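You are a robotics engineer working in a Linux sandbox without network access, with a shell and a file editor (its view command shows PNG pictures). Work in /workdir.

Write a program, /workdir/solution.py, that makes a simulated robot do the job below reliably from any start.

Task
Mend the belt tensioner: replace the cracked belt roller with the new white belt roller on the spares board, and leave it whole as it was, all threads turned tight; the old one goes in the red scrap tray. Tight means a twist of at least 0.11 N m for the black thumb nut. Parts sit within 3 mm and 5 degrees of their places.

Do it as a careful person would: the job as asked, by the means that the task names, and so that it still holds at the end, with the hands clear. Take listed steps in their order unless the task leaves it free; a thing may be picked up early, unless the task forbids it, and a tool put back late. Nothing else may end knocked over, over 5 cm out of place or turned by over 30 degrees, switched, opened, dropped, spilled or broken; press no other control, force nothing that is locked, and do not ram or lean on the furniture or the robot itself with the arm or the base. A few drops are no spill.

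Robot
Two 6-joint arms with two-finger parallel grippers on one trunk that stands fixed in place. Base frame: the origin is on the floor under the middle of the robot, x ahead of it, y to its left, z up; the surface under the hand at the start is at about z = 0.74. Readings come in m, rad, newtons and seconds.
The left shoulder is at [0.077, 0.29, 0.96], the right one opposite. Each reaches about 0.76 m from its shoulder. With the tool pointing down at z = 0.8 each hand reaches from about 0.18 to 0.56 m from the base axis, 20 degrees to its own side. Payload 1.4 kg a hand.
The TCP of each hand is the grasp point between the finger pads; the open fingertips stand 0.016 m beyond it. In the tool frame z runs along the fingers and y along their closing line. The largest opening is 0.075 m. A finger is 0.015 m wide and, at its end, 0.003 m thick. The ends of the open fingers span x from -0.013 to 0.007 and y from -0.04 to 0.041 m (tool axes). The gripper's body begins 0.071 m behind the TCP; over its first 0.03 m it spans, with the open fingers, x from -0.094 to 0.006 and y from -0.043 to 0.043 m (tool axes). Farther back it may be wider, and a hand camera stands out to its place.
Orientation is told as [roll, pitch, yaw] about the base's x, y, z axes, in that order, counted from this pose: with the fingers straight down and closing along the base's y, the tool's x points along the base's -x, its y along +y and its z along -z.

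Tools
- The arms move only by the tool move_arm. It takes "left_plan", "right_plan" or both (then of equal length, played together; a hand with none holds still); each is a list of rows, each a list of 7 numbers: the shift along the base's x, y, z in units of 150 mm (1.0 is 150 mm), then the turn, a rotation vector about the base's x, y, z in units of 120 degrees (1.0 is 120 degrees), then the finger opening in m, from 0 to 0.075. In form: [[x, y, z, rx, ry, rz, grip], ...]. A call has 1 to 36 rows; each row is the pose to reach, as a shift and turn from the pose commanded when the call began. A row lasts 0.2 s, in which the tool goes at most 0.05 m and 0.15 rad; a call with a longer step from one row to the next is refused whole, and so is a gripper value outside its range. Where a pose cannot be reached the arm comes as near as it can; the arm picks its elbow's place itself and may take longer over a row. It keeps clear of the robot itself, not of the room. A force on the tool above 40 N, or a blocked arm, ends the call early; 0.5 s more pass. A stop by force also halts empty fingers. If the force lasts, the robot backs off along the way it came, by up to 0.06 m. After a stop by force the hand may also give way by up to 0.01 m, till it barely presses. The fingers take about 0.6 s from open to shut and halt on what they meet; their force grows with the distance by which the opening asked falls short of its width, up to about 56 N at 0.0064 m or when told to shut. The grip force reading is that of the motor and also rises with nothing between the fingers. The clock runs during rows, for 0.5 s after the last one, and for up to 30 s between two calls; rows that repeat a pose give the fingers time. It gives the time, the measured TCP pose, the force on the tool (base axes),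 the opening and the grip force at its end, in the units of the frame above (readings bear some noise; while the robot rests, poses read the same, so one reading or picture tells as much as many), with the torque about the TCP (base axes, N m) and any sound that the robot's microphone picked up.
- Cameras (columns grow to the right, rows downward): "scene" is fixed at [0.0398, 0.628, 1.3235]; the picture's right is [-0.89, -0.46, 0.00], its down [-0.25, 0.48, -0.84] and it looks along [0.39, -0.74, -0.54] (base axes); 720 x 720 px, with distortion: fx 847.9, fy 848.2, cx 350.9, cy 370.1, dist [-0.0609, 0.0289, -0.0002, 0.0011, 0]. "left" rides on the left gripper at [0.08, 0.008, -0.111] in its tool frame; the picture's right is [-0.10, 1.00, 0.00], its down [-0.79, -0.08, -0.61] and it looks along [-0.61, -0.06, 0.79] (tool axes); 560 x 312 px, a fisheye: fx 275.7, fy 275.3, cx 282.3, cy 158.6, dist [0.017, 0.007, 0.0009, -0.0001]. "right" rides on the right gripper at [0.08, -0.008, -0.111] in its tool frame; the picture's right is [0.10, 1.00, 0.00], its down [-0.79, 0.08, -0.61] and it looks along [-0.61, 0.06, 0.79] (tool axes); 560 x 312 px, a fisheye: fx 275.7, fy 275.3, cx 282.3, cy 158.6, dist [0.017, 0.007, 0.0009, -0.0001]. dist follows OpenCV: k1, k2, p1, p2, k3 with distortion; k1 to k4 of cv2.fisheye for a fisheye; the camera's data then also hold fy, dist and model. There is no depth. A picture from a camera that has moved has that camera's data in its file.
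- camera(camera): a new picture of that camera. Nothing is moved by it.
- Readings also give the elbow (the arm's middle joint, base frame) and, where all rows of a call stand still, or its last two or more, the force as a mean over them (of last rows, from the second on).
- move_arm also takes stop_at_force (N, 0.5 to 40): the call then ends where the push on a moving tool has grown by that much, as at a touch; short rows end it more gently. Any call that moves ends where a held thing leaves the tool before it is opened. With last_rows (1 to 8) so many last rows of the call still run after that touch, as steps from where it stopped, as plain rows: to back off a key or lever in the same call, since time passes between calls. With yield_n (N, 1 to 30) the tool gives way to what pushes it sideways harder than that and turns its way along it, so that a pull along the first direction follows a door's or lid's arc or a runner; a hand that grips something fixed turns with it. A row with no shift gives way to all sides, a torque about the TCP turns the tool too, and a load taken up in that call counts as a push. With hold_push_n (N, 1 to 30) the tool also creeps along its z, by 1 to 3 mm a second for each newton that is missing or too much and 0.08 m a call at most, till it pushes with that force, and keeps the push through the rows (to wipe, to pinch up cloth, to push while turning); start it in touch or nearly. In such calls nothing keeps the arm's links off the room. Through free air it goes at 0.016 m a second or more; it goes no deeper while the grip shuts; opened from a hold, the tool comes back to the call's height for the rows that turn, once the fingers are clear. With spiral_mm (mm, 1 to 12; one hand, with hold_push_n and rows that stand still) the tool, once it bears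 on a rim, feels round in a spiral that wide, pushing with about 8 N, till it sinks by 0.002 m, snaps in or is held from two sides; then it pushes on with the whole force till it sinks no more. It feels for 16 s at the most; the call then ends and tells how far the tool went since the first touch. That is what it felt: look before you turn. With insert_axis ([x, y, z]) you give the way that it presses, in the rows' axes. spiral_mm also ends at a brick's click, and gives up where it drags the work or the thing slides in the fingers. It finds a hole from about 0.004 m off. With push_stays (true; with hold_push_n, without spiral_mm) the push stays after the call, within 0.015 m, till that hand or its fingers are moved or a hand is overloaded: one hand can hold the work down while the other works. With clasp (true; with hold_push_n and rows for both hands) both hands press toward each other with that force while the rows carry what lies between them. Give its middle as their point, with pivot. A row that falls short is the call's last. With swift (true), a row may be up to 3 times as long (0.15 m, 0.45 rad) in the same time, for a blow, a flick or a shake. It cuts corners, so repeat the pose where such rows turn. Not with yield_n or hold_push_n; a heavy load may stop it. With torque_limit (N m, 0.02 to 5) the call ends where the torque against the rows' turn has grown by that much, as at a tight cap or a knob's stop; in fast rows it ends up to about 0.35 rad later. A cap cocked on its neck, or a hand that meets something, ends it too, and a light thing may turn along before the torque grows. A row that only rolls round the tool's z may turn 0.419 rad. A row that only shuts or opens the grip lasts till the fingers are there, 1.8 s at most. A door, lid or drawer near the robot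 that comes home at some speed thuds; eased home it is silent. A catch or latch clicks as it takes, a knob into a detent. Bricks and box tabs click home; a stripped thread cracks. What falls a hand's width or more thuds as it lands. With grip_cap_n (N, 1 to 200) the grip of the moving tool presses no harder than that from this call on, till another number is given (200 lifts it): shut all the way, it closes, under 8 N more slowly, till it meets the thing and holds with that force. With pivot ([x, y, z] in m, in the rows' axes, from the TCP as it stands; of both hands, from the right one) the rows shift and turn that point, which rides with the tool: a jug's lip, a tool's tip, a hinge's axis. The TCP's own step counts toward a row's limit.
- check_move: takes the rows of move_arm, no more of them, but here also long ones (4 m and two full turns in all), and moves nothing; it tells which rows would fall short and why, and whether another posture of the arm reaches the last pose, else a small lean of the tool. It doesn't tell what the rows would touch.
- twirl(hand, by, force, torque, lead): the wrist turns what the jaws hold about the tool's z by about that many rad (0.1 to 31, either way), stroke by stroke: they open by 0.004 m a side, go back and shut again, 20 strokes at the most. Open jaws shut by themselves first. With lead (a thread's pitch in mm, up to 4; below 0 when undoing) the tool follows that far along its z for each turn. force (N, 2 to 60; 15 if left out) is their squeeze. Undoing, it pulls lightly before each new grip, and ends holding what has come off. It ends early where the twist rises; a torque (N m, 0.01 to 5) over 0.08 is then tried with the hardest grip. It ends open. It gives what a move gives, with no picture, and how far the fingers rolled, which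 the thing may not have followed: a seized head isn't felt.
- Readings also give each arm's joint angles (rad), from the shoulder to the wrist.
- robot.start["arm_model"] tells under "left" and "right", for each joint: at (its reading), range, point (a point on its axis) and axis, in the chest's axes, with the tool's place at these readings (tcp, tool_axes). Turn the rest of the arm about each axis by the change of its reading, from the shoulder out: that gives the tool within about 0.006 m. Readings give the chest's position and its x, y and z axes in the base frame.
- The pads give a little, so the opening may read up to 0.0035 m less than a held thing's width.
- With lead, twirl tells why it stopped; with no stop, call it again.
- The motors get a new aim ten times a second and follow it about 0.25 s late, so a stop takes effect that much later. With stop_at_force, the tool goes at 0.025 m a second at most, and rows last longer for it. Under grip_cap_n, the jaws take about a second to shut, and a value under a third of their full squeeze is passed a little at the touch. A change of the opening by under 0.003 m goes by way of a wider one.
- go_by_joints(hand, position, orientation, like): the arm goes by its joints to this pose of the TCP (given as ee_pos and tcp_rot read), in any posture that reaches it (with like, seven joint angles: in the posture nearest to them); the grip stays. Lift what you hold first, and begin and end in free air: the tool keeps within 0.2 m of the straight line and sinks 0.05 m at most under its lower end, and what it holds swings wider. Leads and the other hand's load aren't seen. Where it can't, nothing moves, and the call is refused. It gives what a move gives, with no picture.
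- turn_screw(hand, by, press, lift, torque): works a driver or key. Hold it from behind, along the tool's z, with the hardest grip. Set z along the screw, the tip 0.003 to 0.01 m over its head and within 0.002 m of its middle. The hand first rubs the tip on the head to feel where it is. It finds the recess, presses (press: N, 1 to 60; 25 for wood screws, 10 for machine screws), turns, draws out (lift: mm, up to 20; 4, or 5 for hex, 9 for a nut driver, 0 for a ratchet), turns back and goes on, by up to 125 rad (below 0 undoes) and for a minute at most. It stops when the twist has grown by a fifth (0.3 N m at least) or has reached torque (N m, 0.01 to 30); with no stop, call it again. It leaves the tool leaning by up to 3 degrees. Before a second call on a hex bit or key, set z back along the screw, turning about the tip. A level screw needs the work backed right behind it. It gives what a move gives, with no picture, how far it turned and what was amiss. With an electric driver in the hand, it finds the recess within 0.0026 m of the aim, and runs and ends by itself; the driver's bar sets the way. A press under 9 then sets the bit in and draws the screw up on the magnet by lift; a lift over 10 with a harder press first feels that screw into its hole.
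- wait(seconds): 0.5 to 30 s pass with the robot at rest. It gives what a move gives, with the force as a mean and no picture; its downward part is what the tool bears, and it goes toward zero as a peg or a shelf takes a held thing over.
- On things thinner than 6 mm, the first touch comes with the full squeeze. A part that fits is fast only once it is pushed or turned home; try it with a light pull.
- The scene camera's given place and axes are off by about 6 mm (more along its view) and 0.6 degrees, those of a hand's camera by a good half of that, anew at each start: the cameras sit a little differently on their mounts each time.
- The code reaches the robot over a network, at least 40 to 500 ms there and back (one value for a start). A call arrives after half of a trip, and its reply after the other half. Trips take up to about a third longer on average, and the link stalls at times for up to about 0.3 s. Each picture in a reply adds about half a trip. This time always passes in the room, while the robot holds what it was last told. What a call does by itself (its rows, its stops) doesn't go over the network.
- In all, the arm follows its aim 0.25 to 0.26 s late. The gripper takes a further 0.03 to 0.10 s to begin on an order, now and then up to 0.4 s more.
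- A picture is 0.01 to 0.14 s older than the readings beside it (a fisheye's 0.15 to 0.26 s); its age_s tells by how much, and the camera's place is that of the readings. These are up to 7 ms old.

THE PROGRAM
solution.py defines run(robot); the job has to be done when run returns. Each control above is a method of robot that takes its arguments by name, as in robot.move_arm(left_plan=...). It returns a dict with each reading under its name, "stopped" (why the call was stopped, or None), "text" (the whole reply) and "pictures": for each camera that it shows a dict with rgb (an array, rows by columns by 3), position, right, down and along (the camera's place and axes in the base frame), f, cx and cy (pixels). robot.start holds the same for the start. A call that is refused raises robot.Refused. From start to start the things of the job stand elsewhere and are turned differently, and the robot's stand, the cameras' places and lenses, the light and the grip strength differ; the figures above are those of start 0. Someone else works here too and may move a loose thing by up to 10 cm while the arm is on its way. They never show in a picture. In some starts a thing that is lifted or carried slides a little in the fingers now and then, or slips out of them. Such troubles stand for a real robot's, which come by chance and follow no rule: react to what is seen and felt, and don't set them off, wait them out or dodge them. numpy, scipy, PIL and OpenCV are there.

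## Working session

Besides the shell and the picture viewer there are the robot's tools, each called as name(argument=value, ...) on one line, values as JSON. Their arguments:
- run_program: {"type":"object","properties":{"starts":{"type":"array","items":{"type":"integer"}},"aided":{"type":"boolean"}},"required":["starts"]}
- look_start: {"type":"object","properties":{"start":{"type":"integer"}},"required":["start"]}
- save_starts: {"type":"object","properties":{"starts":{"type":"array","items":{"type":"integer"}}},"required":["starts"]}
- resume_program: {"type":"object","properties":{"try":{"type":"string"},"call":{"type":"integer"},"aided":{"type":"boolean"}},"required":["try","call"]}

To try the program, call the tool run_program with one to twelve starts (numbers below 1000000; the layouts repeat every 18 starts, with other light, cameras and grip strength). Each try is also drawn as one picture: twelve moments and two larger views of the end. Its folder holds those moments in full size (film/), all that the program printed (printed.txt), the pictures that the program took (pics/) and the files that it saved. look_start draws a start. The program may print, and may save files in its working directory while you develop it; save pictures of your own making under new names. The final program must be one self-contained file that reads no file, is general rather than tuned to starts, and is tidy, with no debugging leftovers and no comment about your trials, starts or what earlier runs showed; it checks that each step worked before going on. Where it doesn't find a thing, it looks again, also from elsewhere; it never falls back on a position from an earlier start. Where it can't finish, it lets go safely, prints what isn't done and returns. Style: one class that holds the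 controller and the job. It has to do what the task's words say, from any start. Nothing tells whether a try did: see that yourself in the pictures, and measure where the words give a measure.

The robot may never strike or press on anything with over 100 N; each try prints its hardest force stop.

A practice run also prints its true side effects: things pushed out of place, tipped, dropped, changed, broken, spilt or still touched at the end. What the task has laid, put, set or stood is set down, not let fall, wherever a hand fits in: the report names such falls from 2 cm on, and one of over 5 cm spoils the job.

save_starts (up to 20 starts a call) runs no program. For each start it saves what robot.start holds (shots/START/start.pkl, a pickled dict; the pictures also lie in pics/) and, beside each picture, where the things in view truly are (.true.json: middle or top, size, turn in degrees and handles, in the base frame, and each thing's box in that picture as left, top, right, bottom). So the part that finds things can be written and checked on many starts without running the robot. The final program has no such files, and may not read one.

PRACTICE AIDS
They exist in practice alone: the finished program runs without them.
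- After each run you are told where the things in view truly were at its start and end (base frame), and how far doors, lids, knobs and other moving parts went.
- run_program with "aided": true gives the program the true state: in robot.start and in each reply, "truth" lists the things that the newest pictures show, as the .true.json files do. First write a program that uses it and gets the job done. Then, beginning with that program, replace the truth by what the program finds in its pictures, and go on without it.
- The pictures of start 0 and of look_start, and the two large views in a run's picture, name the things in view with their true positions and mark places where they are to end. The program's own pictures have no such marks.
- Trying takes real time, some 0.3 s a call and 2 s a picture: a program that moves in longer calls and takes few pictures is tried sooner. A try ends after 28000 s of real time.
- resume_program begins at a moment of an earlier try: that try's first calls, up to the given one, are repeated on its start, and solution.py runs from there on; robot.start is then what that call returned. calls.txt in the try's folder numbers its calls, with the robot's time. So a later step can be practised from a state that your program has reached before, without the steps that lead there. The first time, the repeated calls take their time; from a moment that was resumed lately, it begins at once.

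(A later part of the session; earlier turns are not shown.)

View /workdir/dev/m0.png

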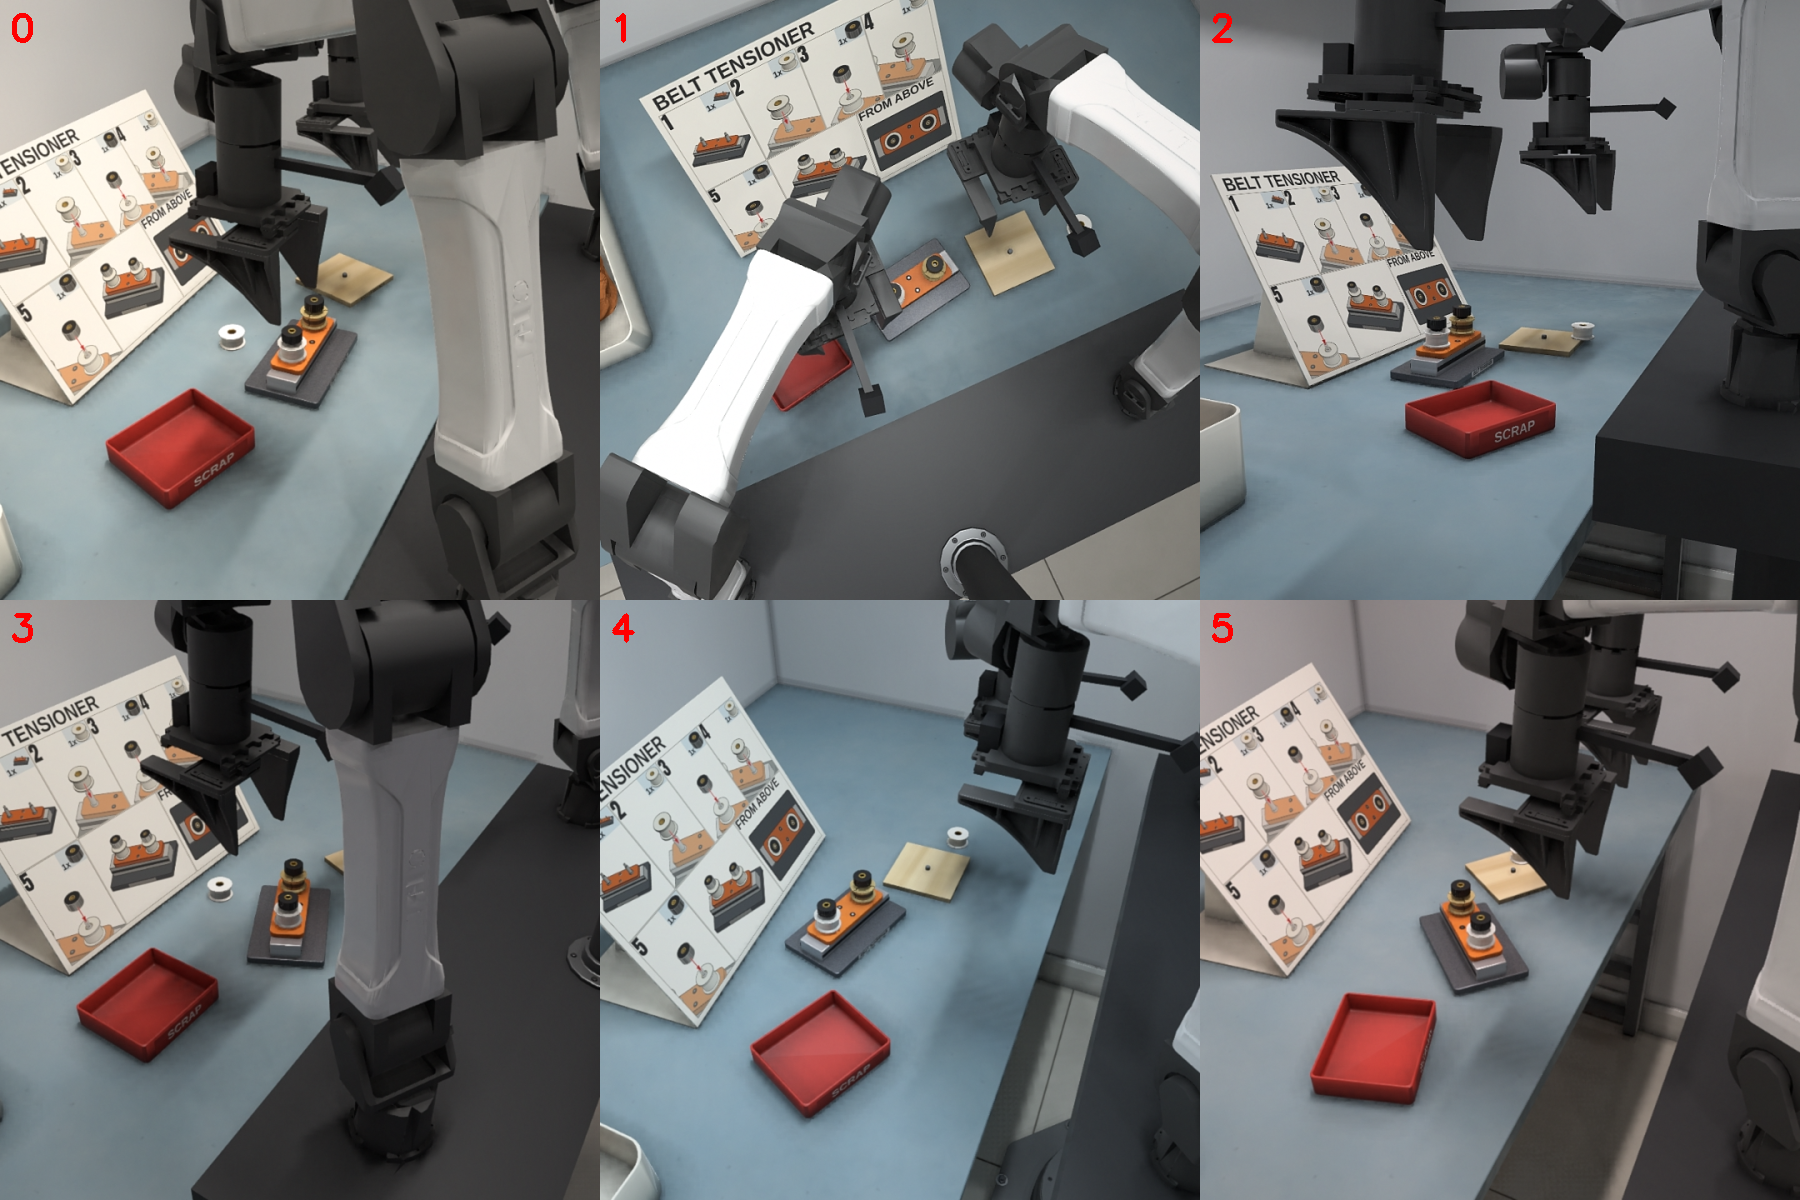

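View /workdir/dev/m1.png

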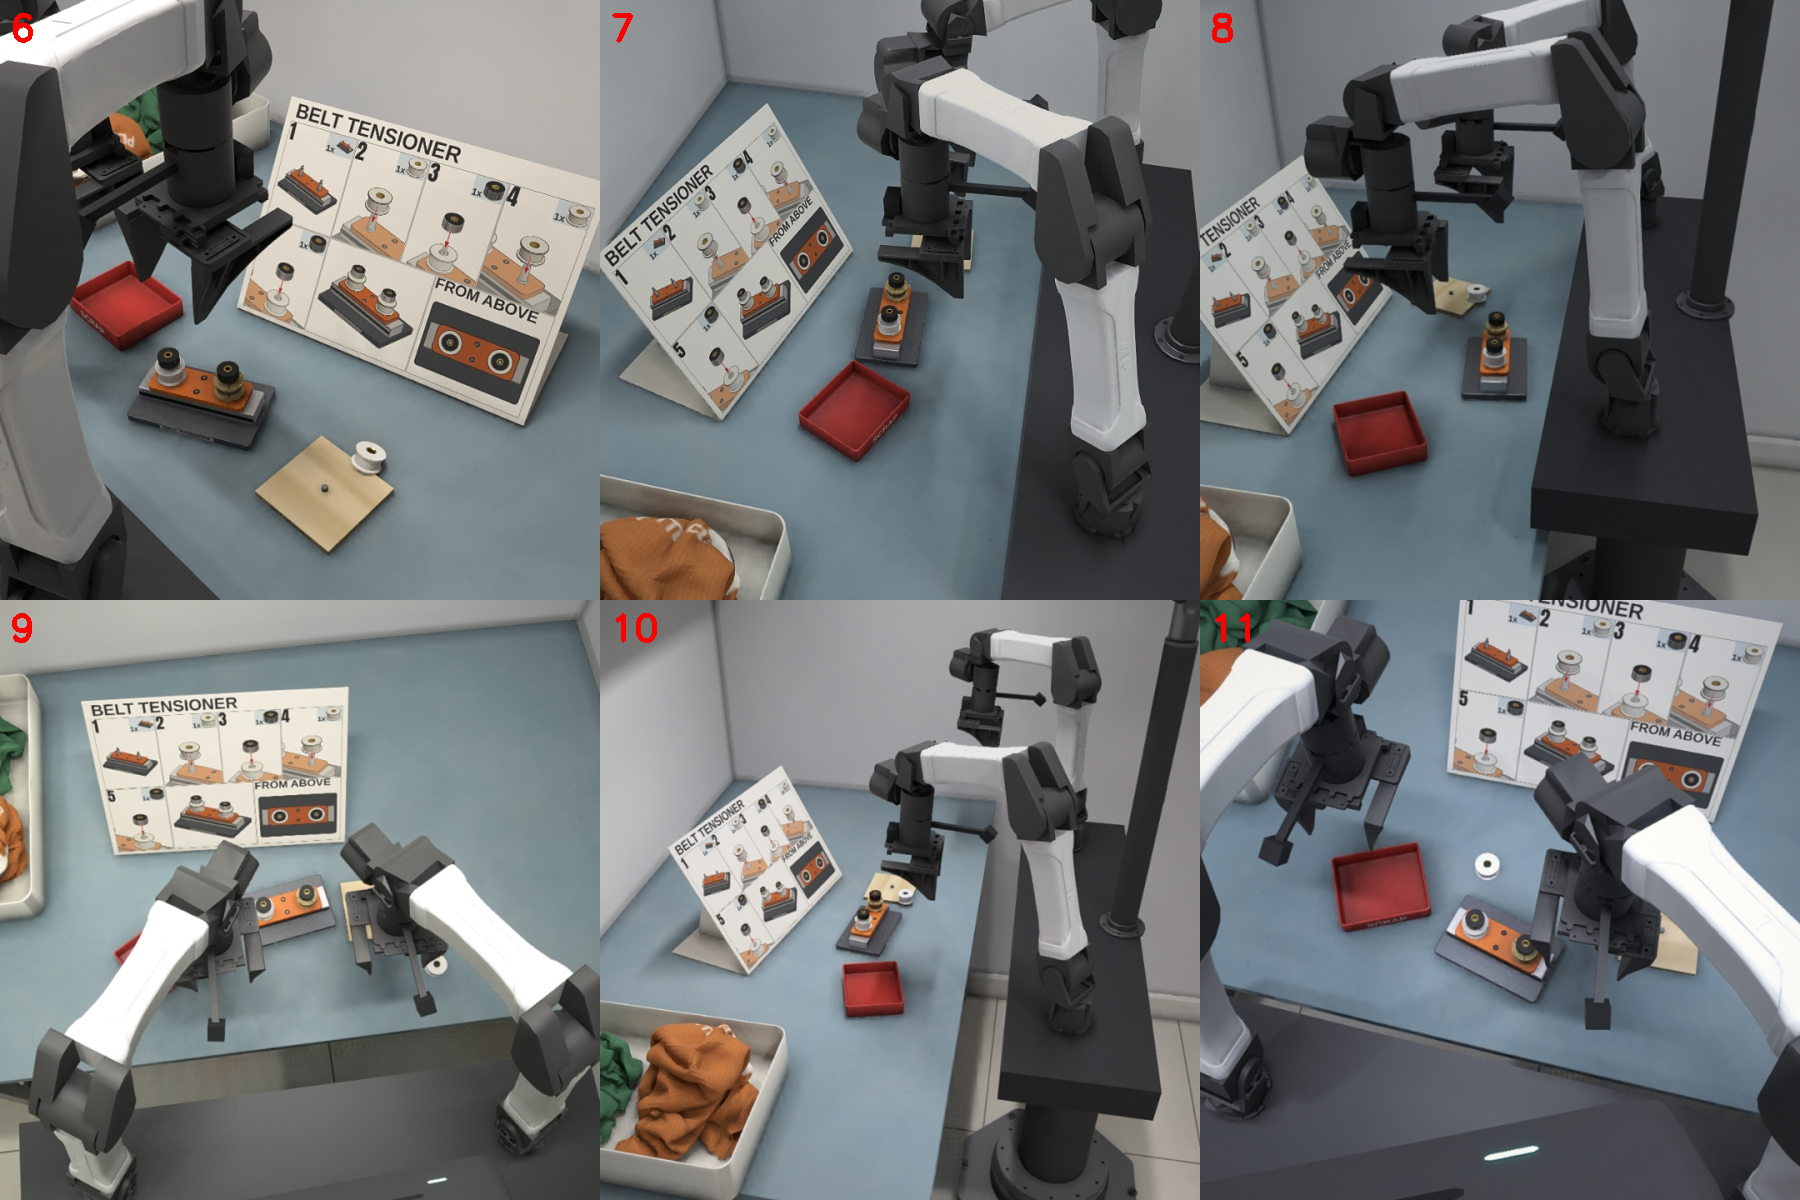

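View /workdir/dev/m2.png

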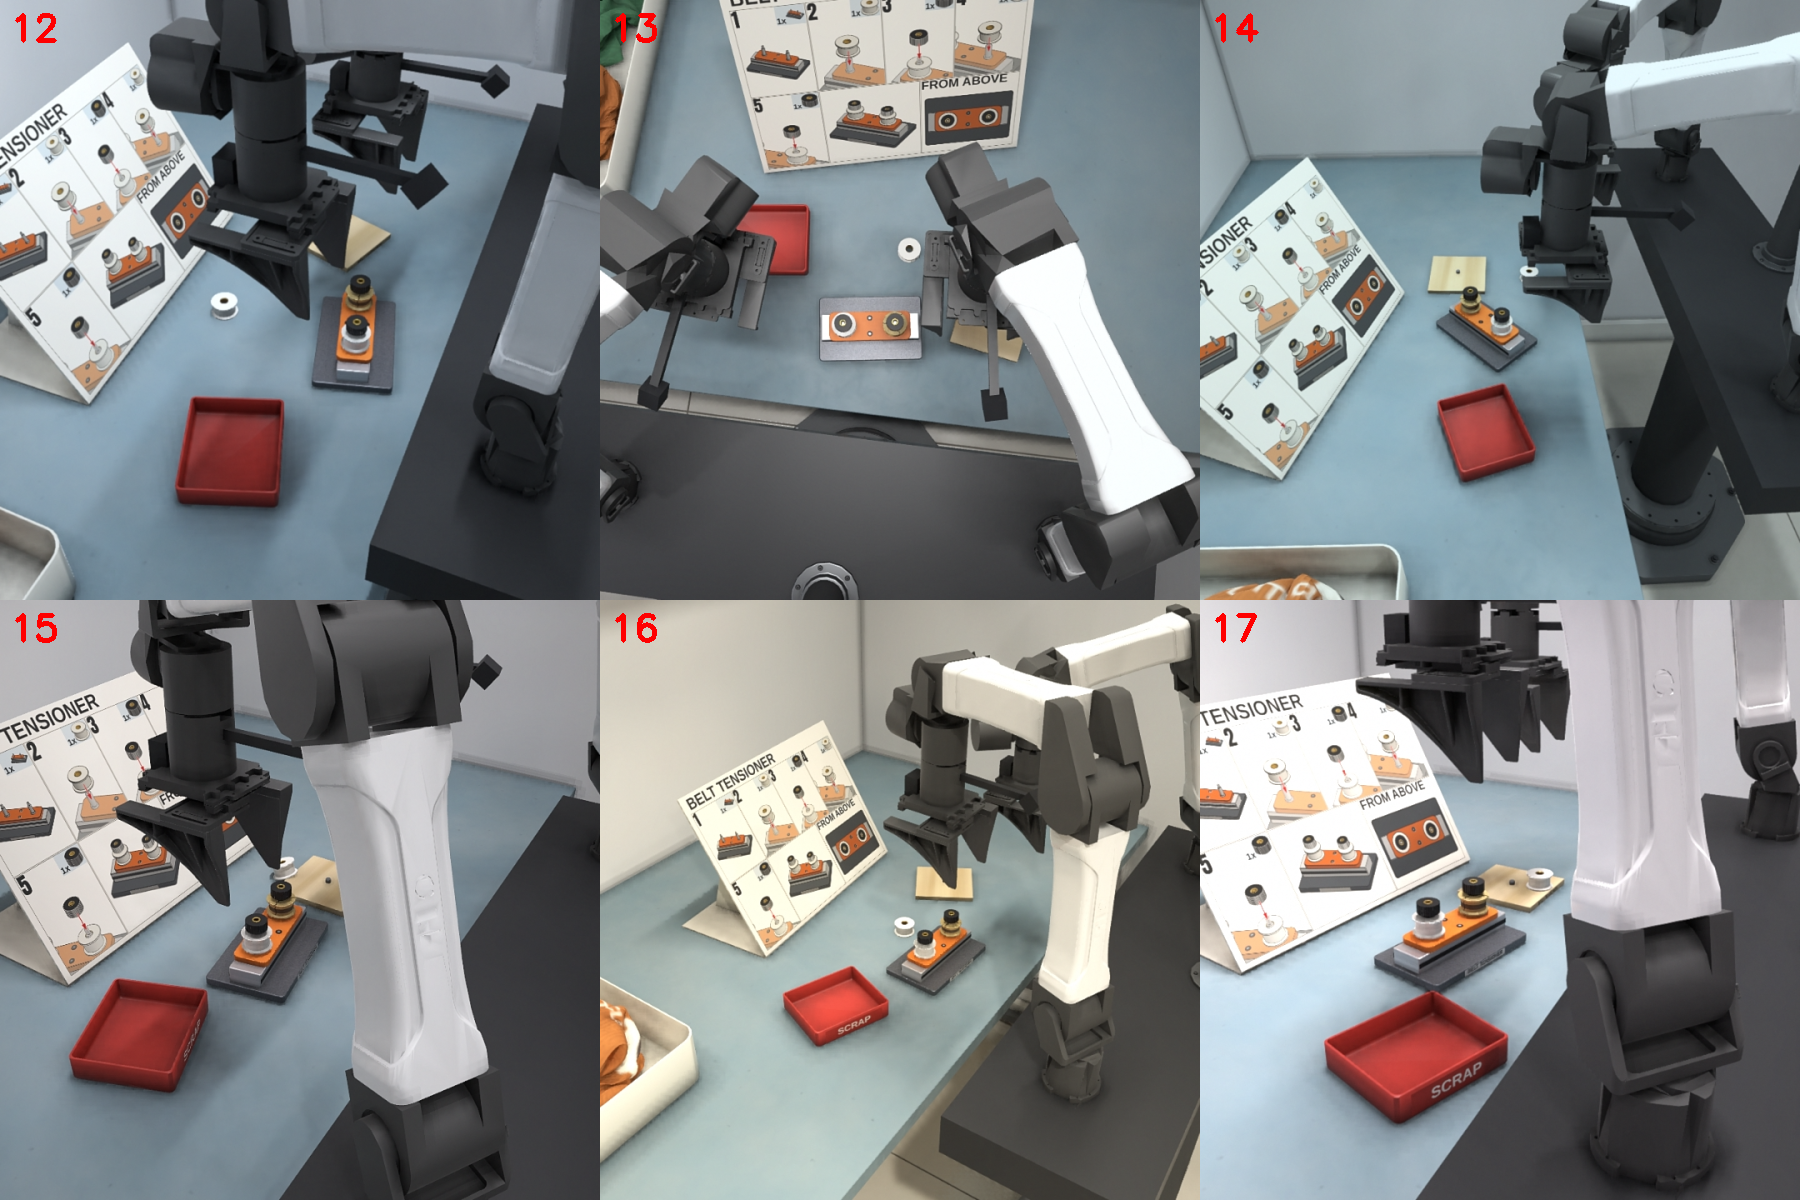

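```bash
cd /workdir; cat > dev/lst.py <<'E'
import cv2, json, pickle, numpy as np
for i in range(18):
    s=pickle.load(open(f'shots/{i}/start.pkl','rb'))
    p=s['pictures']['scene']
    print(i,'cam',p['position'],p['f'],'L',s['left_ee_pos'],'R',s['right_ee_pos'], s['right_tcp_rot'])
    seen=set(); out=[]
    for c in ['scene','left','right']:
        for t in json.load(open(f'shots/{i}/pics/000_{c}.true.json'))['things']:
            if 'centre' in t:
                k=(t['name'],tuple(t['centre']))
                if k in seen: continue
                seen.add(k)
                if 'nut' in t['name'] or (t['name']=='white belt roller' and t['centre'][2]>0.78): continue
                out.append(f"{t['name'].split()[0]}{t['centre']}{t.get('yaw')}"+(f" tilt{t.get('tilt')}" if t.get('tilt') else ''))
    print('    ',' '.join(out))
E
python3 dev/lst.py
```

```text
0 cam [0.0398 0.628  1.3235] 847.9 L [0.3107, 0.1214, 0.9684] R [0.3467, -0.1896, 0.9681] [0.009, -0.005, 0.012]
     tensioner[0.386, -0.038, 0.776]-85.0 white[0.495, -0.037, 0.75]-144.0 cracked[0.389, -0.076, 0.793]-85.0 spares[0.424, -0.258, 0.747]-105.0 red[0.434, 0.172, 0.755]-105.0 belt[0.705, -0.039, 0.873]-88.0
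1 cam [0.1424 0.0297 1.6916] 724.5 L [0.2734, 0.0277, 0.9681] R [0.3263, -0.2221, 0.9682] [0.009, -0.004, 0.009]
     tensioner[0.343, -0.093, 0.776]-80.0 white[0.327, -0.386, 0.75]12.0 cracked[0.35, -0.13, 0.793]-80.0 spares[0.335, -0.262, 0.747]-90.0 red[0.311, 0.115, 0.755]-79.0 belt[0.622, -0.059, 0.873]-84.0
2 cam [0.0424 0.9143 1.0696] 913.3 L [0.2585, 0.4596, 1.0045] R [0.3134, -0.1154, 0.9684] [0.009, -0.002, 0.007]
     tensioner[0.484, 0.002, 0.776]-91.0 white[0.351, -0.197, 0.759]-97.0 cracked[0.483, -0.036, 0.793]-91.0 spares[0.404, -0.166, 0.747]-88.0 red[0.356, 0.189, 0.755]-115.0 belt[0.681, -0.061, 0.873]-96.0 orange[0.603, 0.542, 0.788]None
3 cam [-0.0613  0.6312  1.3436] 852.8 L [0.3011, 0.1496, 0.9892] R [0.2572, -0.0957, 1.0216] [0.002, -0.007, 0.012]
     tensioner[0.347, 0.003, 0.776]-63.0 white[0.474, -0.005, 0.75]-125.0 cracked[0.365, -0.031, 0.793]-63.0 red[0.403, 0.227, 0.755]-92.0 spares[0.32, -0.191, 0.747]-113.0 belt[0.623, 0.028, 0.873]-90.0
4 cam [0.2088 0.637  1.4045] 773.9 L [0.252, 0.1048, 1.0219] R [0.3123, -0.1179, 0.9683] [0.013, -0.002, 0.009]
     tensioner[0.519, 0.056, 0.776]-104.0 white[0.44, -0.206, 0.75]158.0 cracked[0.51, 0.019, 0.793]-104.0 spares[0.458, -0.111, 0.747]-88.0 red[0.454, 0.263, 0.755]-114.0
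5 cam [0.1179 0.6865 1.3435] 837.1 L [0.2873, 0.1701, 0.9925] R [0.3126, -0.1175, 0.9686] [0.01, -0.002, 0.009]
     tensioner[0.46, 0.049, 0.776]-44.0 white[0.485, -0.174, 0.759]91.0 cracked[0.488, 0.022, 0.793]-44.0 spares[0.482, -0.135, 0.747]-126.0 red[0.471, 0.259, 0.755]-72.0
6 cam [-0.0156 -0.6219  1.4459] 913.3 L [0.2729, 0.0322, 0.9916] R [0.2822, -0.1788, 1.0211] [0.007, -0.002, 0.009]
     tensioner[0.354, -0.097, 0.776]-63.0 white[0.428, -0.302, 0.756]134.0 tilt24 cracked[0.371, -0.131, 0.793]-63.0 red[0.394, 0.118, 0.755]-91.0 spares[0.365, -0.293, 0.747]-89.0 belt[0.648, -0.174, 0.873]-77.0
7 cam [0.2159 0.7939 1.6569] 913.3 L [0.2678, 0.0622, 1.0015] R [0.2999, -0.1483, 0.9887] [0.009, -0.005, 0.01]
     tensioner[0.387, -0.039, 0.776]-86.0 white[0.323, -0.279, 0.759]-33.0 cracked[0.389, -0.077, 0.793]-86.0 spares[0.342, -0.25, 0.747]-85.0 red[0.403, 0.144, 0.755]-114.0 belt[0.637, -0.025, 0.873]-103.0
8 cam [0.0877 1.0474 1.4544] 913.3 L [0.3123, 0.2419, 0.9903] R [0.272, -0.0358, 0.9887] [0.004, -0.007, 0.008]
     tensioner[0.27, 0.06, 0.776]-82.0 white[0.343, -0.147, 0.759]167.0 cracked[0.275, 0.022, 0.793]-82.0 red[0.402, 0.257, 0.755]-61.0 spares[0.393, -0.154, 0.747]-108.0 belt[0.614, 0.06, 0.873]-94.0
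9 cam [0.054  0.0457 2.0115] 913.3 L [0.3152, 0.1086, 0.9683] R [0.3036, -0.1386, 0.9683] [0.01, -0.002, 0.012]
     tensioner[0.479, -0.006, 0.776]-81.0 white[0.348, -0.251, 0.75]39.0 cracked[0.485, -0.043, 0.793]-81.0 red[0.422, 0.213, 0.755]-58.0 spares[0.465, -0.165, 0.747]-90.0 belt[0.709, 0.072, 0.873]-94.0
10 cam [0.1904 1.2727 1.7172] 913.3 L [0.3211, 0.0926, 0.9682] R [0.2475, -0.4732, 1.0189] [-0.011, 0.002, -0.011]
     tensioner[0.47, -0.041, 0.776]-98.0 white[0.413, -0.168, 0.759]57.0 cracked[0.465, -0.079, 0.793]-98.0 red[0.423, 0.16, 0.755]-74.0 spares[0.453, -0.217, 0.747]-93.0
11 cam [ 0.0382 -0.0078  1.6848] 838.2 L [0.3586, 0.2525, 0.968] R [0.2701, -0.048, 0.9683] [0.002, -0.007, 0.01]
     tensioner[0.337, 0.055, 0.776]-105.0 white[0.455, 0.102, 0.75]58.0 cracked[0.328, 0.018, 0.793]-105.0 red[0.385, 0.244, 0.755]-65.0 spares[0.415, -0.164, 0.747]-88.0 belt[0.702, -0.005, 0.873]-89.0
12 cam [0.0887 0.7708 1.45  ] 909.0 L [0.2673, 0.2915, 1.0165] R [0.2734, 0.0076, 0.9683] [0.003, -0.004, 0.008]
     tensioner[0.287, 0.099, 0.776]-74.0 white[0.474, 0.106, 0.75]82.0 cracked[0.297, 0.062, 0.793]-74.0 spares[0.382, -0.105, 0.747]-108.0 red[0.356, 0.322, 0.755]-70.0 belt[0.651, 0.115, 0.873]-89.0
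13 cam [ 0.2128 -0.0538  1.722 ] 742.2 L [0.2918, 0.1664, 0.9972] R [0.3058, -0.1344, 1.0141] [0.01, -0.002, 0.007]
     tensioner[0.328, -0.009, 0.776]-82.0 white[0.46, -0.055, 0.75]59.0 cracked[0.333, -0.047, 0.793]-82.0 spares[0.366, -0.199, 0.747]-100.0 red[0.448, 0.171, 0.755]97.0
14 cam [0.4916 0.7294 1.4177] 646.8 L [0.3374, 0.2095, 0.968] R [0.2667, -0.064, 0.9681] [0.002, -0.009, 0.009]
     tensioner[0.47, 0.055, 0.776]-48.0 white[0.38, -0.1, 0.75]-158.0 cracked[0.496, 0.027, 0.793]-48.0 red[0.478, 0.268, 0.755]-73.0 spares[0.521, -0.113, 0.747]-93.0
15 cam [-0.0032  0.5819  1.3084] 913.3 L [0.3193, 0.1051, 0.9678] R [0.2983, -0.1502, 0.9679] [0.009, -0.004, 0.012]
     tensioner[0.4, -0.039, 0.776]-80.0 white[0.482, -0.205, 0.755]-131.0 tilt19 cracked[0.406, -0.076, 0.793]-80.0 red[0.434, 0.161, 0.755]-70.0 spares[0.415, -0.215, 0.747]-90.0 belt[0.663, -0.074, 0.873]-91.0
16 cam [-0.1141  0.9504  1.5415] 913.3 L [0.2812, 0.1803, 1.0294] R [0.2644, -0.0679, 0.9683] [0.009, 0.0, 0.011]
     tensioner[0.389, 0.056, 0.776]-94.0 white[0.483, 0.013, 0.75]166.0 cracked[0.387, 0.018, 0.793]-94.0 red[0.455, 0.254, 0.755]-112.0 spares[0.504, -0.162, 0.747]-60.0
17 cam [-0.0036  0.6612  1.1703] 913.3 L [0.2643, 0.0682, 1.017] R [0.3263, -0.2222, 0.968] [0.009, -0.004, 0.007]
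     tensioner[0.37, -0.049, 0.776]-105.0 white[0.343, -0.256, 0.759]21.0 cracked[0.361, -0.086, 0.793]-105.0 spares[0.38, -0.247, 0.747]-94.0 red[0.301, 0.155, 0.755]-112.0 belt[0.611, -0.126, 0.873]-101.0
```

```bash
cd /workdir; python3 -c "
import cv2,numpy as np
a=cv2.imread('shots/6/pics/000_scene.png')
b=cv2.resize(a[380:690,130:500],None,fx=3,fy=3,interpolation=cv2.INTER_CUBIC)
c=cv2.resize(a[110:520,280:720],None,fx=2.27,fy=2.27,interpolation=cv2.INTER_CUBIC)
h=min(b.shape[0],c.shape[0])
cv2.imwrite('dev/z.png',np.hstack([b[:h],c[:h]]))
"
```

```text
(no output)
```

View /workdir/dev/z.png

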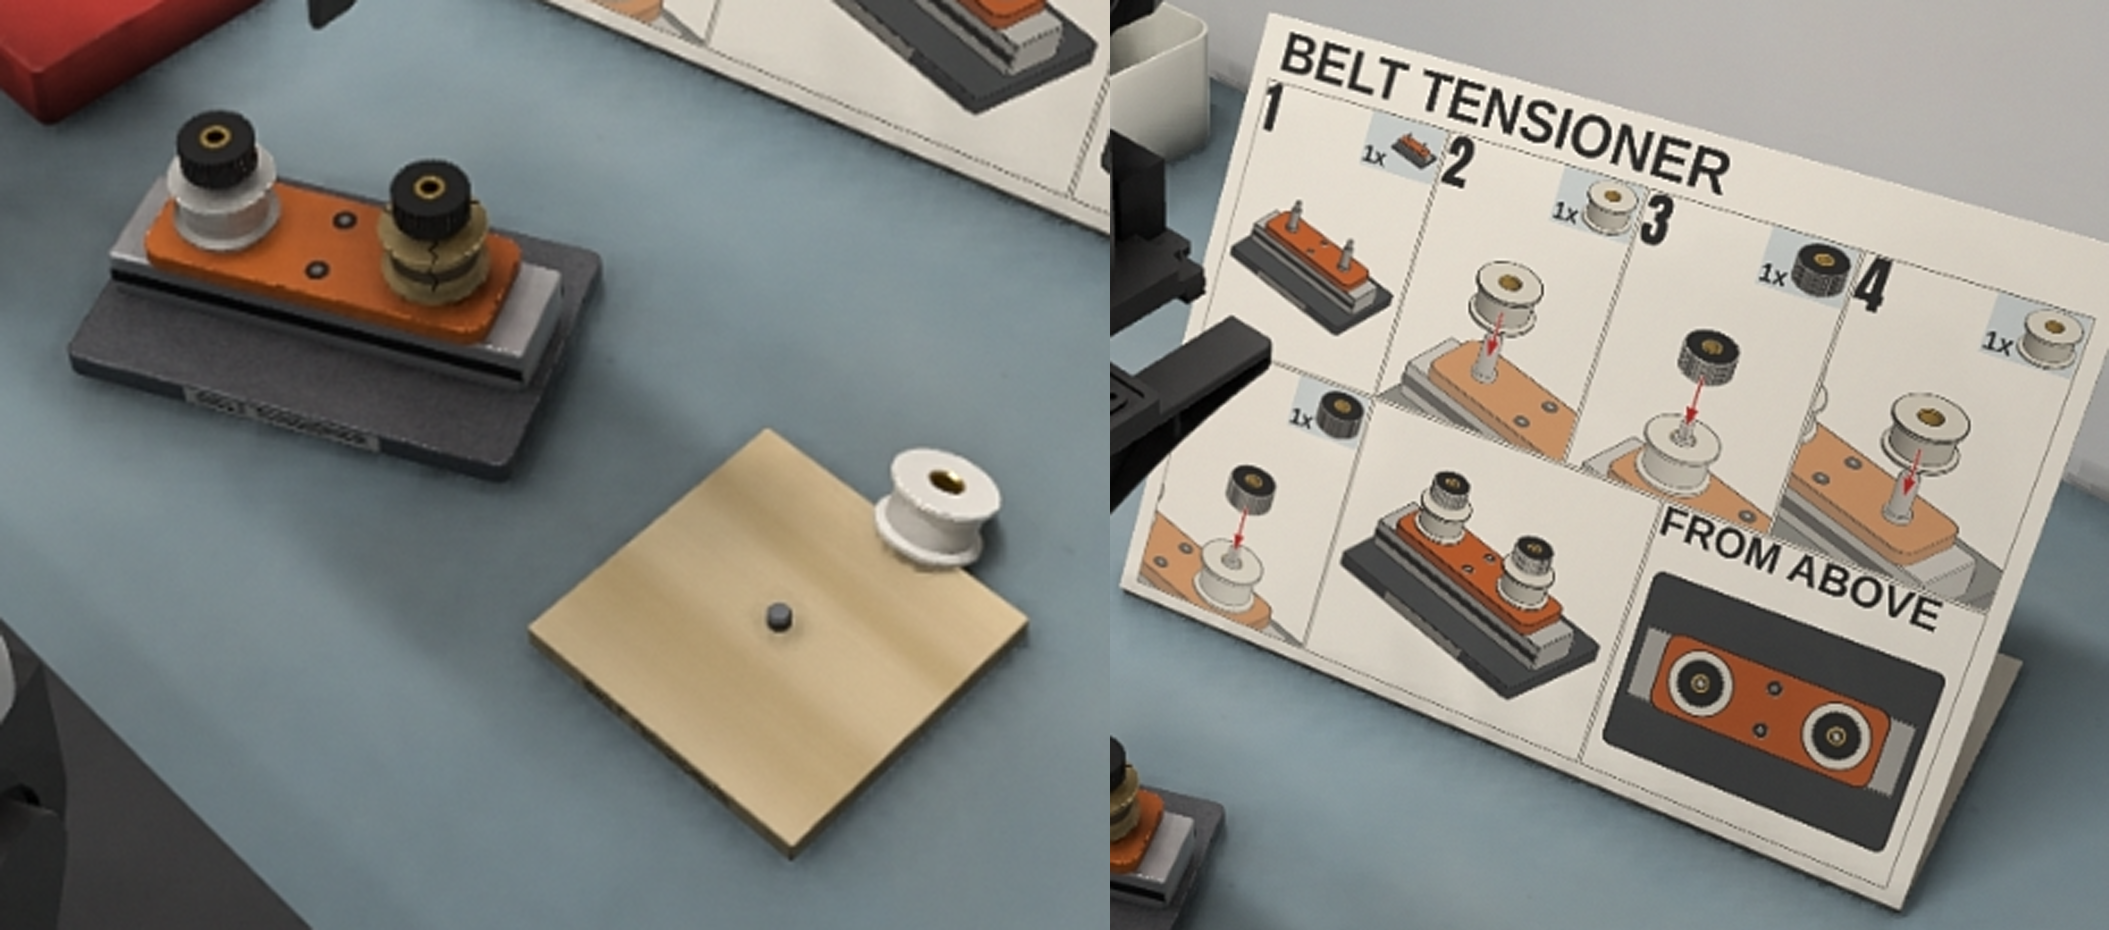

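```bash
cd /workdir; cat > dev/lst2.py <<'E'
import cv2, json, pickle, numpy as np
for i in range(18):
    s=pickle.load(open(f'shots/{i}/start.pkl','rb'))
    m=s['arm_model']
    th={}
    for c in ['scene','left','right']:
        for t in json.load(open(f'shots/{i}/pics/000_{c}.true.json'))['things']:
            if 'centre' in t:
                if t['name']=='white belt roller' and t['centre'][2]>0.78: continue
                th[t['name'].split()[0]]=np.array(t['centre'])
    L=np.array(m['left']['point'][0]); R=np.array(m['right']['point'][0])
    d=lambda n,b: round(float(np.linalg.norm(th[n][:2]-b[:2])),3)
    print(i,L,R,s['chest position'],'cracked L/R',d('cracked',L),d('cracked',R),'white',d('white',L),d('white',R),'tray',d('red',L),d('red',R))
E
python3 dev/lst2.py
python3 -c "
import cv2,numpy as np
ims=[cv2.imread(f'shots/{i}/pics/000_{c}.png') for i in (4,6,8,12,14,17) for c in ('left','right')]
cv2.imwrite('dev/z.png',np.vstack([np.hstack(ims[i:i+3]) for i in range(0,12,3)]))
"
```

```text
0 [ 0.06    0.3    -0.0409] [ 0.06   -0.3    -0.0409] [-0.0001, 0.0, 0.96] cracked L/R 0.5 0.398 white 0.55 0.508 tray 0.395 0.602
1 [ 0.06    0.3    -0.0409] [ 0.06   -0.3    -0.0409] [0.0002, -0.0001, 0.96] cracked L/R 0.519 0.336 white 0.736 0.281 tray 0.312 0.485
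2 [ 0.06    0.3    -0.0409] [ 0.06   -0.3    -0.0409] [0.0, -0.0, 0.96] cracked L/R 0.54 0.499 white 0.576 0.309 tray 0.316 0.572
3 [ 0.06    0.3    -0.0409] [ 0.06   -0.3    -0.0409] [0.0002, 0.0001, 0.9601] cracked L/R 0.45 0.407 white 0.514 0.508 tray 0.351 0.629
4 [ 0.06    0.3    -0.0409] [ 0.06   -0.3    -0.0409] [-0.0, -0.0001, 0.9599] cracked L/R 0.531 0.552 white 0.633 0.391 tray 0.396 0.687
5 [ 0.06    0.3    -0.0409] [ 0.06   -0.3    -0.0409] [0.0001, -0.0, 0.96] cracked L/R 0.51 0.536 white 0.637 0.443 tray 0.413 0.694
6 [ 0.06    0.3    -0.0409] [ 0.06   -0.3    -0.0409] [0.0, 0.0, 0.96] cracked L/R 0.531 0.354 white 0.706 0.368 tray 0.38 0.535
7 [ 0.06    0.3    -0.0409] [ 0.06   -0.3    -0.0409] [0.0001, -0.0001, 0.9599] cracked L/R 0.5 0.397 white 0.636 0.264 tray 0.377 0.561
8 [ 0.06    0.3    -0.0409] [ 0.06   -0.3    -0.0409] [0.0002, -0.0001, 0.96] cracked L/R 0.351 0.387 white 0.529 0.322 tray 0.345 0.654
9 [ 0.06    0.3    -0.0409] [ 0.06   -0.3    -0.0409] [0.0001, -0.0001, 0.9599] cracked L/R 0.546 0.497 white 0.622 0.292 tray 0.372 0.628
10 [ 0.06    0.3    -0.0409] [ 0.06   -0.3    -0.0409] [0.0, 0.0, 0.96] cracked L/R 0.555 0.461 white 0.586 0.377 tray 0.389 0.586
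11 [ 0.06    0.3    -0.0409] [ 0.06   -0.3    -0.0409] [0.0001, -0.0, 0.9599] cracked L/R 0.389 0.416 white 0.442 0.564 tray 0.33 0.634
12 [ 0.06    0.3    -0.0409] [ 0.06   -0.3    -0.0409] [-0.0002, 0.0, 0.9599] cracked L/R 0.336 0.433 white 0.457 0.58 tray 0.297 0.689
13 [ 0.06    0.3    -0.0409] [ 0.06   -0.3    -0.0409] [-0.0001, -0.0001, 0.9601] cracked L/R 0.442 0.372 white 0.535 0.469 tray 0.409 0.61
14 [ 0.06    0.3    -0.0409] [ 0.06   -0.3    -0.0409] [-0.0001, -0.0, 0.96] cracked L/R 0.514 0.545 white 0.512 0.377 tray 0.419 0.705
15 [ 0.06    0.3    -0.0409] [ 0.06   -0.3    -0.0409] [0.0, 0.0001, 0.96] cracked L/R 0.511 0.412 white 0.658 0.433 tray 0.399 0.594
16 [ 0.06    0.3    -0.0409] [ 0.06   -0.3    -0.0409] [-0.0, 0.0001, 0.9601] cracked L/R 0.432 0.456 white 0.511 0.526 tray 0.398 0.68
17 [ 0.06    0.3    -0.0409] [ 0.06   -0.3    -0.0409] [0.0001, -0.0003, 0.96] cracked L/R 0.489 0.369 white 0.624 0.286 tray 0.281 0.515
```

View /workdir/dev/z.png

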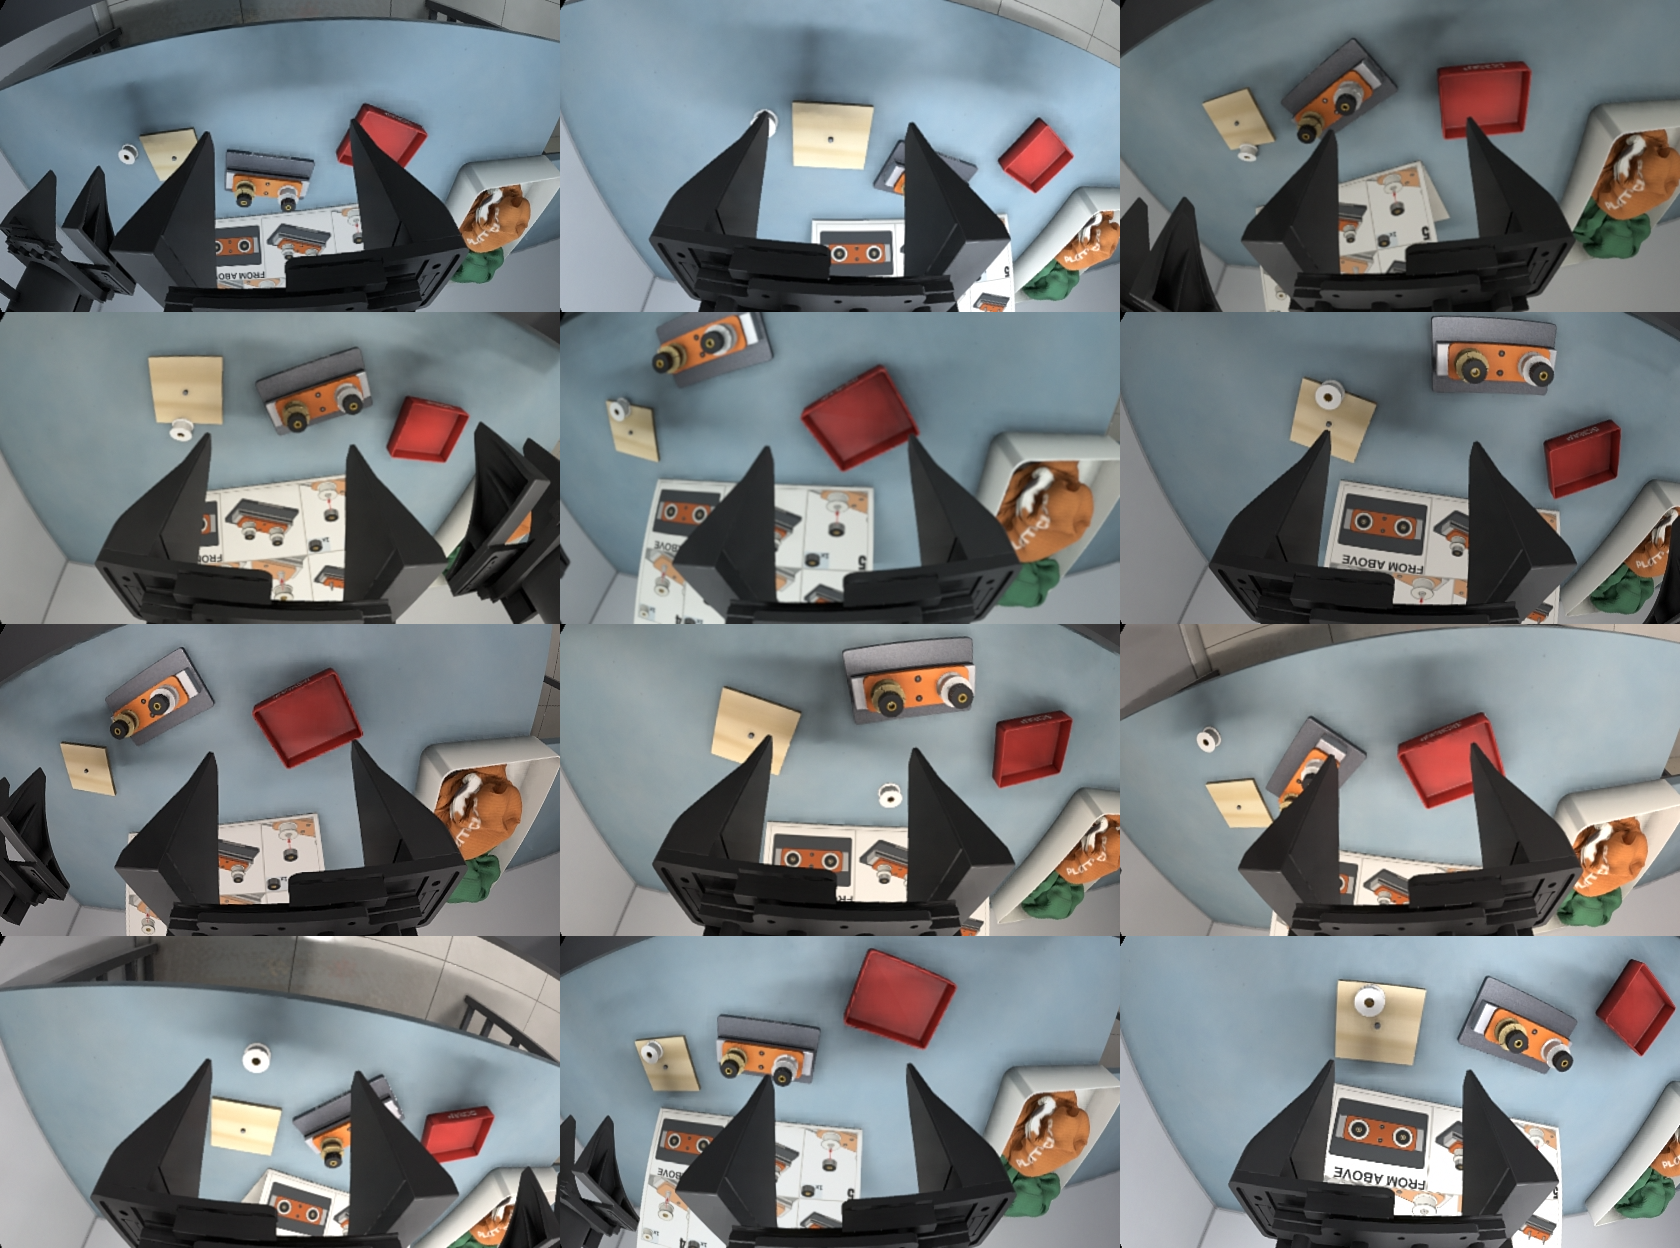

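```bash
cd /workdir; cat > solution.py <<'E'
import numpy as np, pickle, os, time
from scipy.spatial.transform import Rotation as Rot
R0=np.diag([-1.,1,-1])
def rpy(r): return Rot.from_euler('xyz',r).as_matrix()@R0
LOG=[]
class Arm:
    def __init__(s,robot,name):
        s.r=robot; s.n=name; s.last=robot.start
        s.cp=np.array(robot.start[name+'_ee_pos']); s.cR=rpy(robot.start[name+'_tcp_rot']); s.g=0.075
        s.base=np.array([0.06,0.3 if name=='left' else -0.3])
    def p(s): return np.array(s.last[s.n+'_ee_pos'])
    def R(s): return rpy(s.last[s.n+'_tcp_rot'])
    def move(s,p=None,R=None,g=None,step=0.03,hold=0,**kw):
        p=s.cp if p is None else np.array(p); R=s.cR if R is None else R; g=s.g if g is None else g
        d=p-s.cp; w=Rot.from_matrix(R@s.cR.T).as_rotvec()
        n=int(max(1,np.ceil(np.linalg.norm(d)/step),np.ceil(np.linalg.norm(w)/0.12)))
        rows=[list(d*k/n/0.15)+list(w*k/n/np.radians(120))+[g] for k in range(1,n+1)]
        rows+=[rows[-1]]*hold
        t=time.time()
        s.last=s.r.move_arm(**{s.n+'_plan':[[float(x) for x in r] for r in rows]},**kw)
        s.cp,s.cR,s.g=p,R,g
        LOG.append(s.last)
        print('move',np.round(p,4),'err mm',np.round((s.p()-p)*1e3,1),'rot err deg',np.round(np.degrees(Rot.from_matrix(s.R()@R.T).as_rotvec()),2),'F',s.last[s.n+'_contact_force'],s.last[s.n+'_torque'],'t',s.last['time_s'],s.last['stopped'],list(s.last.get('pictures',{})),round(time.time()-t,1))
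        return s.last
    def ori(s,p,tilt,dyaw=0):
        yaw=np.arctan2(p[1]-s.base[1],p[0]-s.base[0])+np.radians(dyaw)
        return rpy([0,-np.radians(tilt),yaw])
def run(robot):
    print(os.getcwd(), [a for a in dir(robot) if not a.startswith('_')])
    T=robot.start['truth']
    print(T)
    th=T['things'] if isinstance(T,dict) and 'things' in T else T
    c=np.array([t for t in th if t['name']=='cracked belt roller'][0]['centre'])
    L,R=Arm(robot,'left'),Arm(robot,'right')
    L.move([0.3,0.33,1.0])
    print(L.last['text'])
    for tilt in (0,25):
        for h in (0.12,0.07,0.05):
            p=c+[0,0,h]
            R.move(p,R.ori(p,tilt),hold=1)
            LOG.append(robot.camera(camera='right'))
    print(LOG[-1]['text'])
    for d in ([1,0,0],[1,0,0],[1,0,0],[1,0,0],[-1,0,0],[-1,0,0],[-1,0,0],[-1,0,0],[0,2,0],[0,2,0],[0,2,0],[0,-2,0],[0,-2,0],[0,-2,0],[0,0,2],[0,0,2],[0,0,2],[0,0,2],[0,0,2],[0,0,-2],[0,0,-2],[0,0,-2]):
        R.move(R.cp+np.array(d)*0.001)
    LOG.append(robot.camera(camera='scene'))
    pickle.dump(LOG,open('log.pkl','wb'))
E
```

```text
(no output)
```

run_program(starts=[0], aided=true)

```text
start 0: the program ran to its end; ended at 28 s after 36 calls; force stops 0; side effects: none; picture: runs/003_start0/film.png
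truly, at the start (base frame, m): tensioner base middle [0.386, -0.038, 0.776], turned -85.0 degrees; white belt roller middle [0.382, 0.0, 0.793], turned -85.0 degrees; white belt roller middle [0.495, -0.037, 0.75], turned -144.0 degrees; black thumb nut middle [0.382, 0.0, 0.812], turned -85.0 degrees; black thumb nut middle [0.389, -0.076, 0.812], turned -85.0 degrees; cracked belt roller middle [0.389, -0.076, 0.793], turned -85.0 degrees; red scrap tray top [0.434, 0.172, 0.744], turned 75.0 degrees; spares board middle [0.424, -0.258, 0.747], turned -105.0 degrees; red scrap tray middle [0.434, 0.172, 0.755], turned -105.0 degrees; belt tensioner leaflet middle [0.705, -0.039, 0.873], turned -88.0 degrees
truly, at the end (base frame, m): tensioner base middle [0.386, -0.038, 0.776], turned -85.0 degrees; white belt roller middle [0.382, 0.0, 0.793], turned -85.0 degrees; white belt roller middle [0.495, -0.037, 0.75], turned -144.0 degrees; black thumb nut middle [0.382, 0.0, 0.812], turned -85.0 degrees; black thumb nut middle [0.389, -0.076, 0.812], turned -85.0 degrees; cracked belt roller middle [0.389, -0.076, 0.793], turned -85.0 degrees; red scrap tray top [0.434, 0.172, 0.744], turned 75.0 degrees; spares board middle [0.424, -0.258, 0.747], turned -105.0 degrees; red scrap tray middle [0.434, 0.172, 0.755], turned -105.0 degrees; belt tensioner leaflet middle [0.705, -0.039, 0.873], turned -88.0 degrees; orange t-shirt middle [0.603, 0.492, 0.788], its own corners (two of the hem, then the upper outer ends) [[0.697, 0.501, 0.748], [0.593, 0.473, 0.746], [0.684, 0.621, 0.756], [0.672, 0.433, 0.745]], the middle of its top edge [0.493, 0.525, 0.748], 12% lying open
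-0.17 -0.02 -0.75] F [0.5, 1.1, 1.5] [-0.02, 0.01, -0.09] t 14.5 None [] 0.7
move [ 0.391 -0.076  0.843] err mm [ 1.  -0.5 -0.3] rot err deg [-0.28  0.04 -0.66] F [4.0, 3.0, -0.2] [-0.04, -0.01, -0.05] t 15.3 None [] 0.7
move [ 0.39  -0.076  0.843] err mm [ 0.3 -0.8 -1. ] rot err deg [-0.36  0.26 -0.52] F [4.2, 2.9, -0.3] [-0.01, 0.0, -0.02] t 16.1 None [] 0.7
move [ 0.389 -0.076  0.843] err mm [-0.9 -1.6 -1.4] rot err deg [-0.5   0.37 -0.43] F [5.9, 3.7, -1.0] [-0.02, -0.03, -0.06] t 16.9 None [] 1.5
move [ 0.389 -0.074  0.843] err mm [-1.9 -2.4 -2. ] rot err deg [-0.46  0.4  -0.23] F [-1.0, -0.7, -0.9] [-0.07, 0.03, -0.03] t 17.6 None [] 0.7
move [ 0.389 -0.072  0.843] err mm [-1.3 -1.6 -0.1] rot err deg [-0.34  0.14 -0.03] F [-3.1, -3.3, -1.0] [-0.02, 0.03, 0.04] t 18.4 None [] 0.6
move [ 0.389 -0.07   0.843] err mm [ 0.5 -1.2  0.4] rot err deg [-0.2   0.02  0.17] F [-4.7, -4.2, 1.1] [0.0, -0.01, 0.03] t 19.2 None [] 0.6
move [ 0.389 -0.072  0.843] err mm [0.6 0.6 0.7] rot err deg [-0.14 -0.07  0.11] F [2.1, 2.2, 0.2] [0.01, 0.0, 0.0] t 20.0 None [] 0.7
move [ 0.389 -0.074  0.843] err mm [-1.  -0.6 -1.6] rot err deg [-0.4   0.31 -0.12] F [5.1, 3.7, 0.7] [-0.02, 0.02, -0.05] t 20.8 None [] 0.6
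move [ 0.389 -0.076  0.843] err mm [-0.2  0.1 -1.6] rot err deg [-0.44  0.28 -0.31] F [2.4, 2.5, -2.0] [-0.04, 0.04, -0.04] t 21.5 None [] 0.6
move [ 0.389 -0.076  0.845] err mm [ 0.4  0.  -1.7] rot err deg [-0.28  0.04 -0.43] F [4.5, 3.8, -1.3] [-0.01, -0.01, -0.01] t 22.3 None [] 1.5
move [ 0.389 -0.076  0.847] err mm [ 0.6  0.1 -3. ] rot err deg [-0.28  0.04 -0.43] F [1.7, 0.8, -3.9] [0.01, -0.06, -0.05] t 23.1 None [] 0.6
move [ 0.389 -0.076  0.849] err mm [ 0.3 -0.3 -2.9] rot err deg [-0.21 -0.05 -0.43] F [0.8, 1.3, -3.6] [0.0, -0.04, -0.03] t 23.9 None [] 0.6
move [ 0.389 -0.076  0.851] err mm [ 0.9 -0.3 -1.8] rot err deg [-0.21 -0.05 -0.43] F [0.4, 1.0, -4.8] [0.03, -0.05, 0.0] t 24.7 None [] 0.5
move [ 0.389 -0.076  0.853] err mm [ 0.6  0.3 -2. ] rot err deg [-0.2   0.02 -0.29] F [1.0, 0.6, -4.6] [-0.01, -0.08, -0.01] t 25.6 None [] 0.6
move [ 0.389 -0.076  0.851] err mm [ 0.7 -0.2  0.2] rot err deg [-0.24  0.07 -0.4 ] F [-0.8, -0.4, -3.3] [0.05, -0.04, -0.04] t 26.4 None [] 0.7
move [ 0.389 -0.076  0.849] err mm [-1.  -0.9  0.7] rot err deg [-0.41  0.23 -0.43] F [3.6, 2.7, 0.5] [0.02, 0.04, -0.04] t 27.2 None [] 0.7
move [ 0.389 -0.076  0.847] err mm [-1.4 -1.2  0.9] rot err deg [-0.44  0.28 -0.37] F [0.1, 1.2, 2.2] [-0.05, 0.04, -0.01] t 28.0 None [] 1.4
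```

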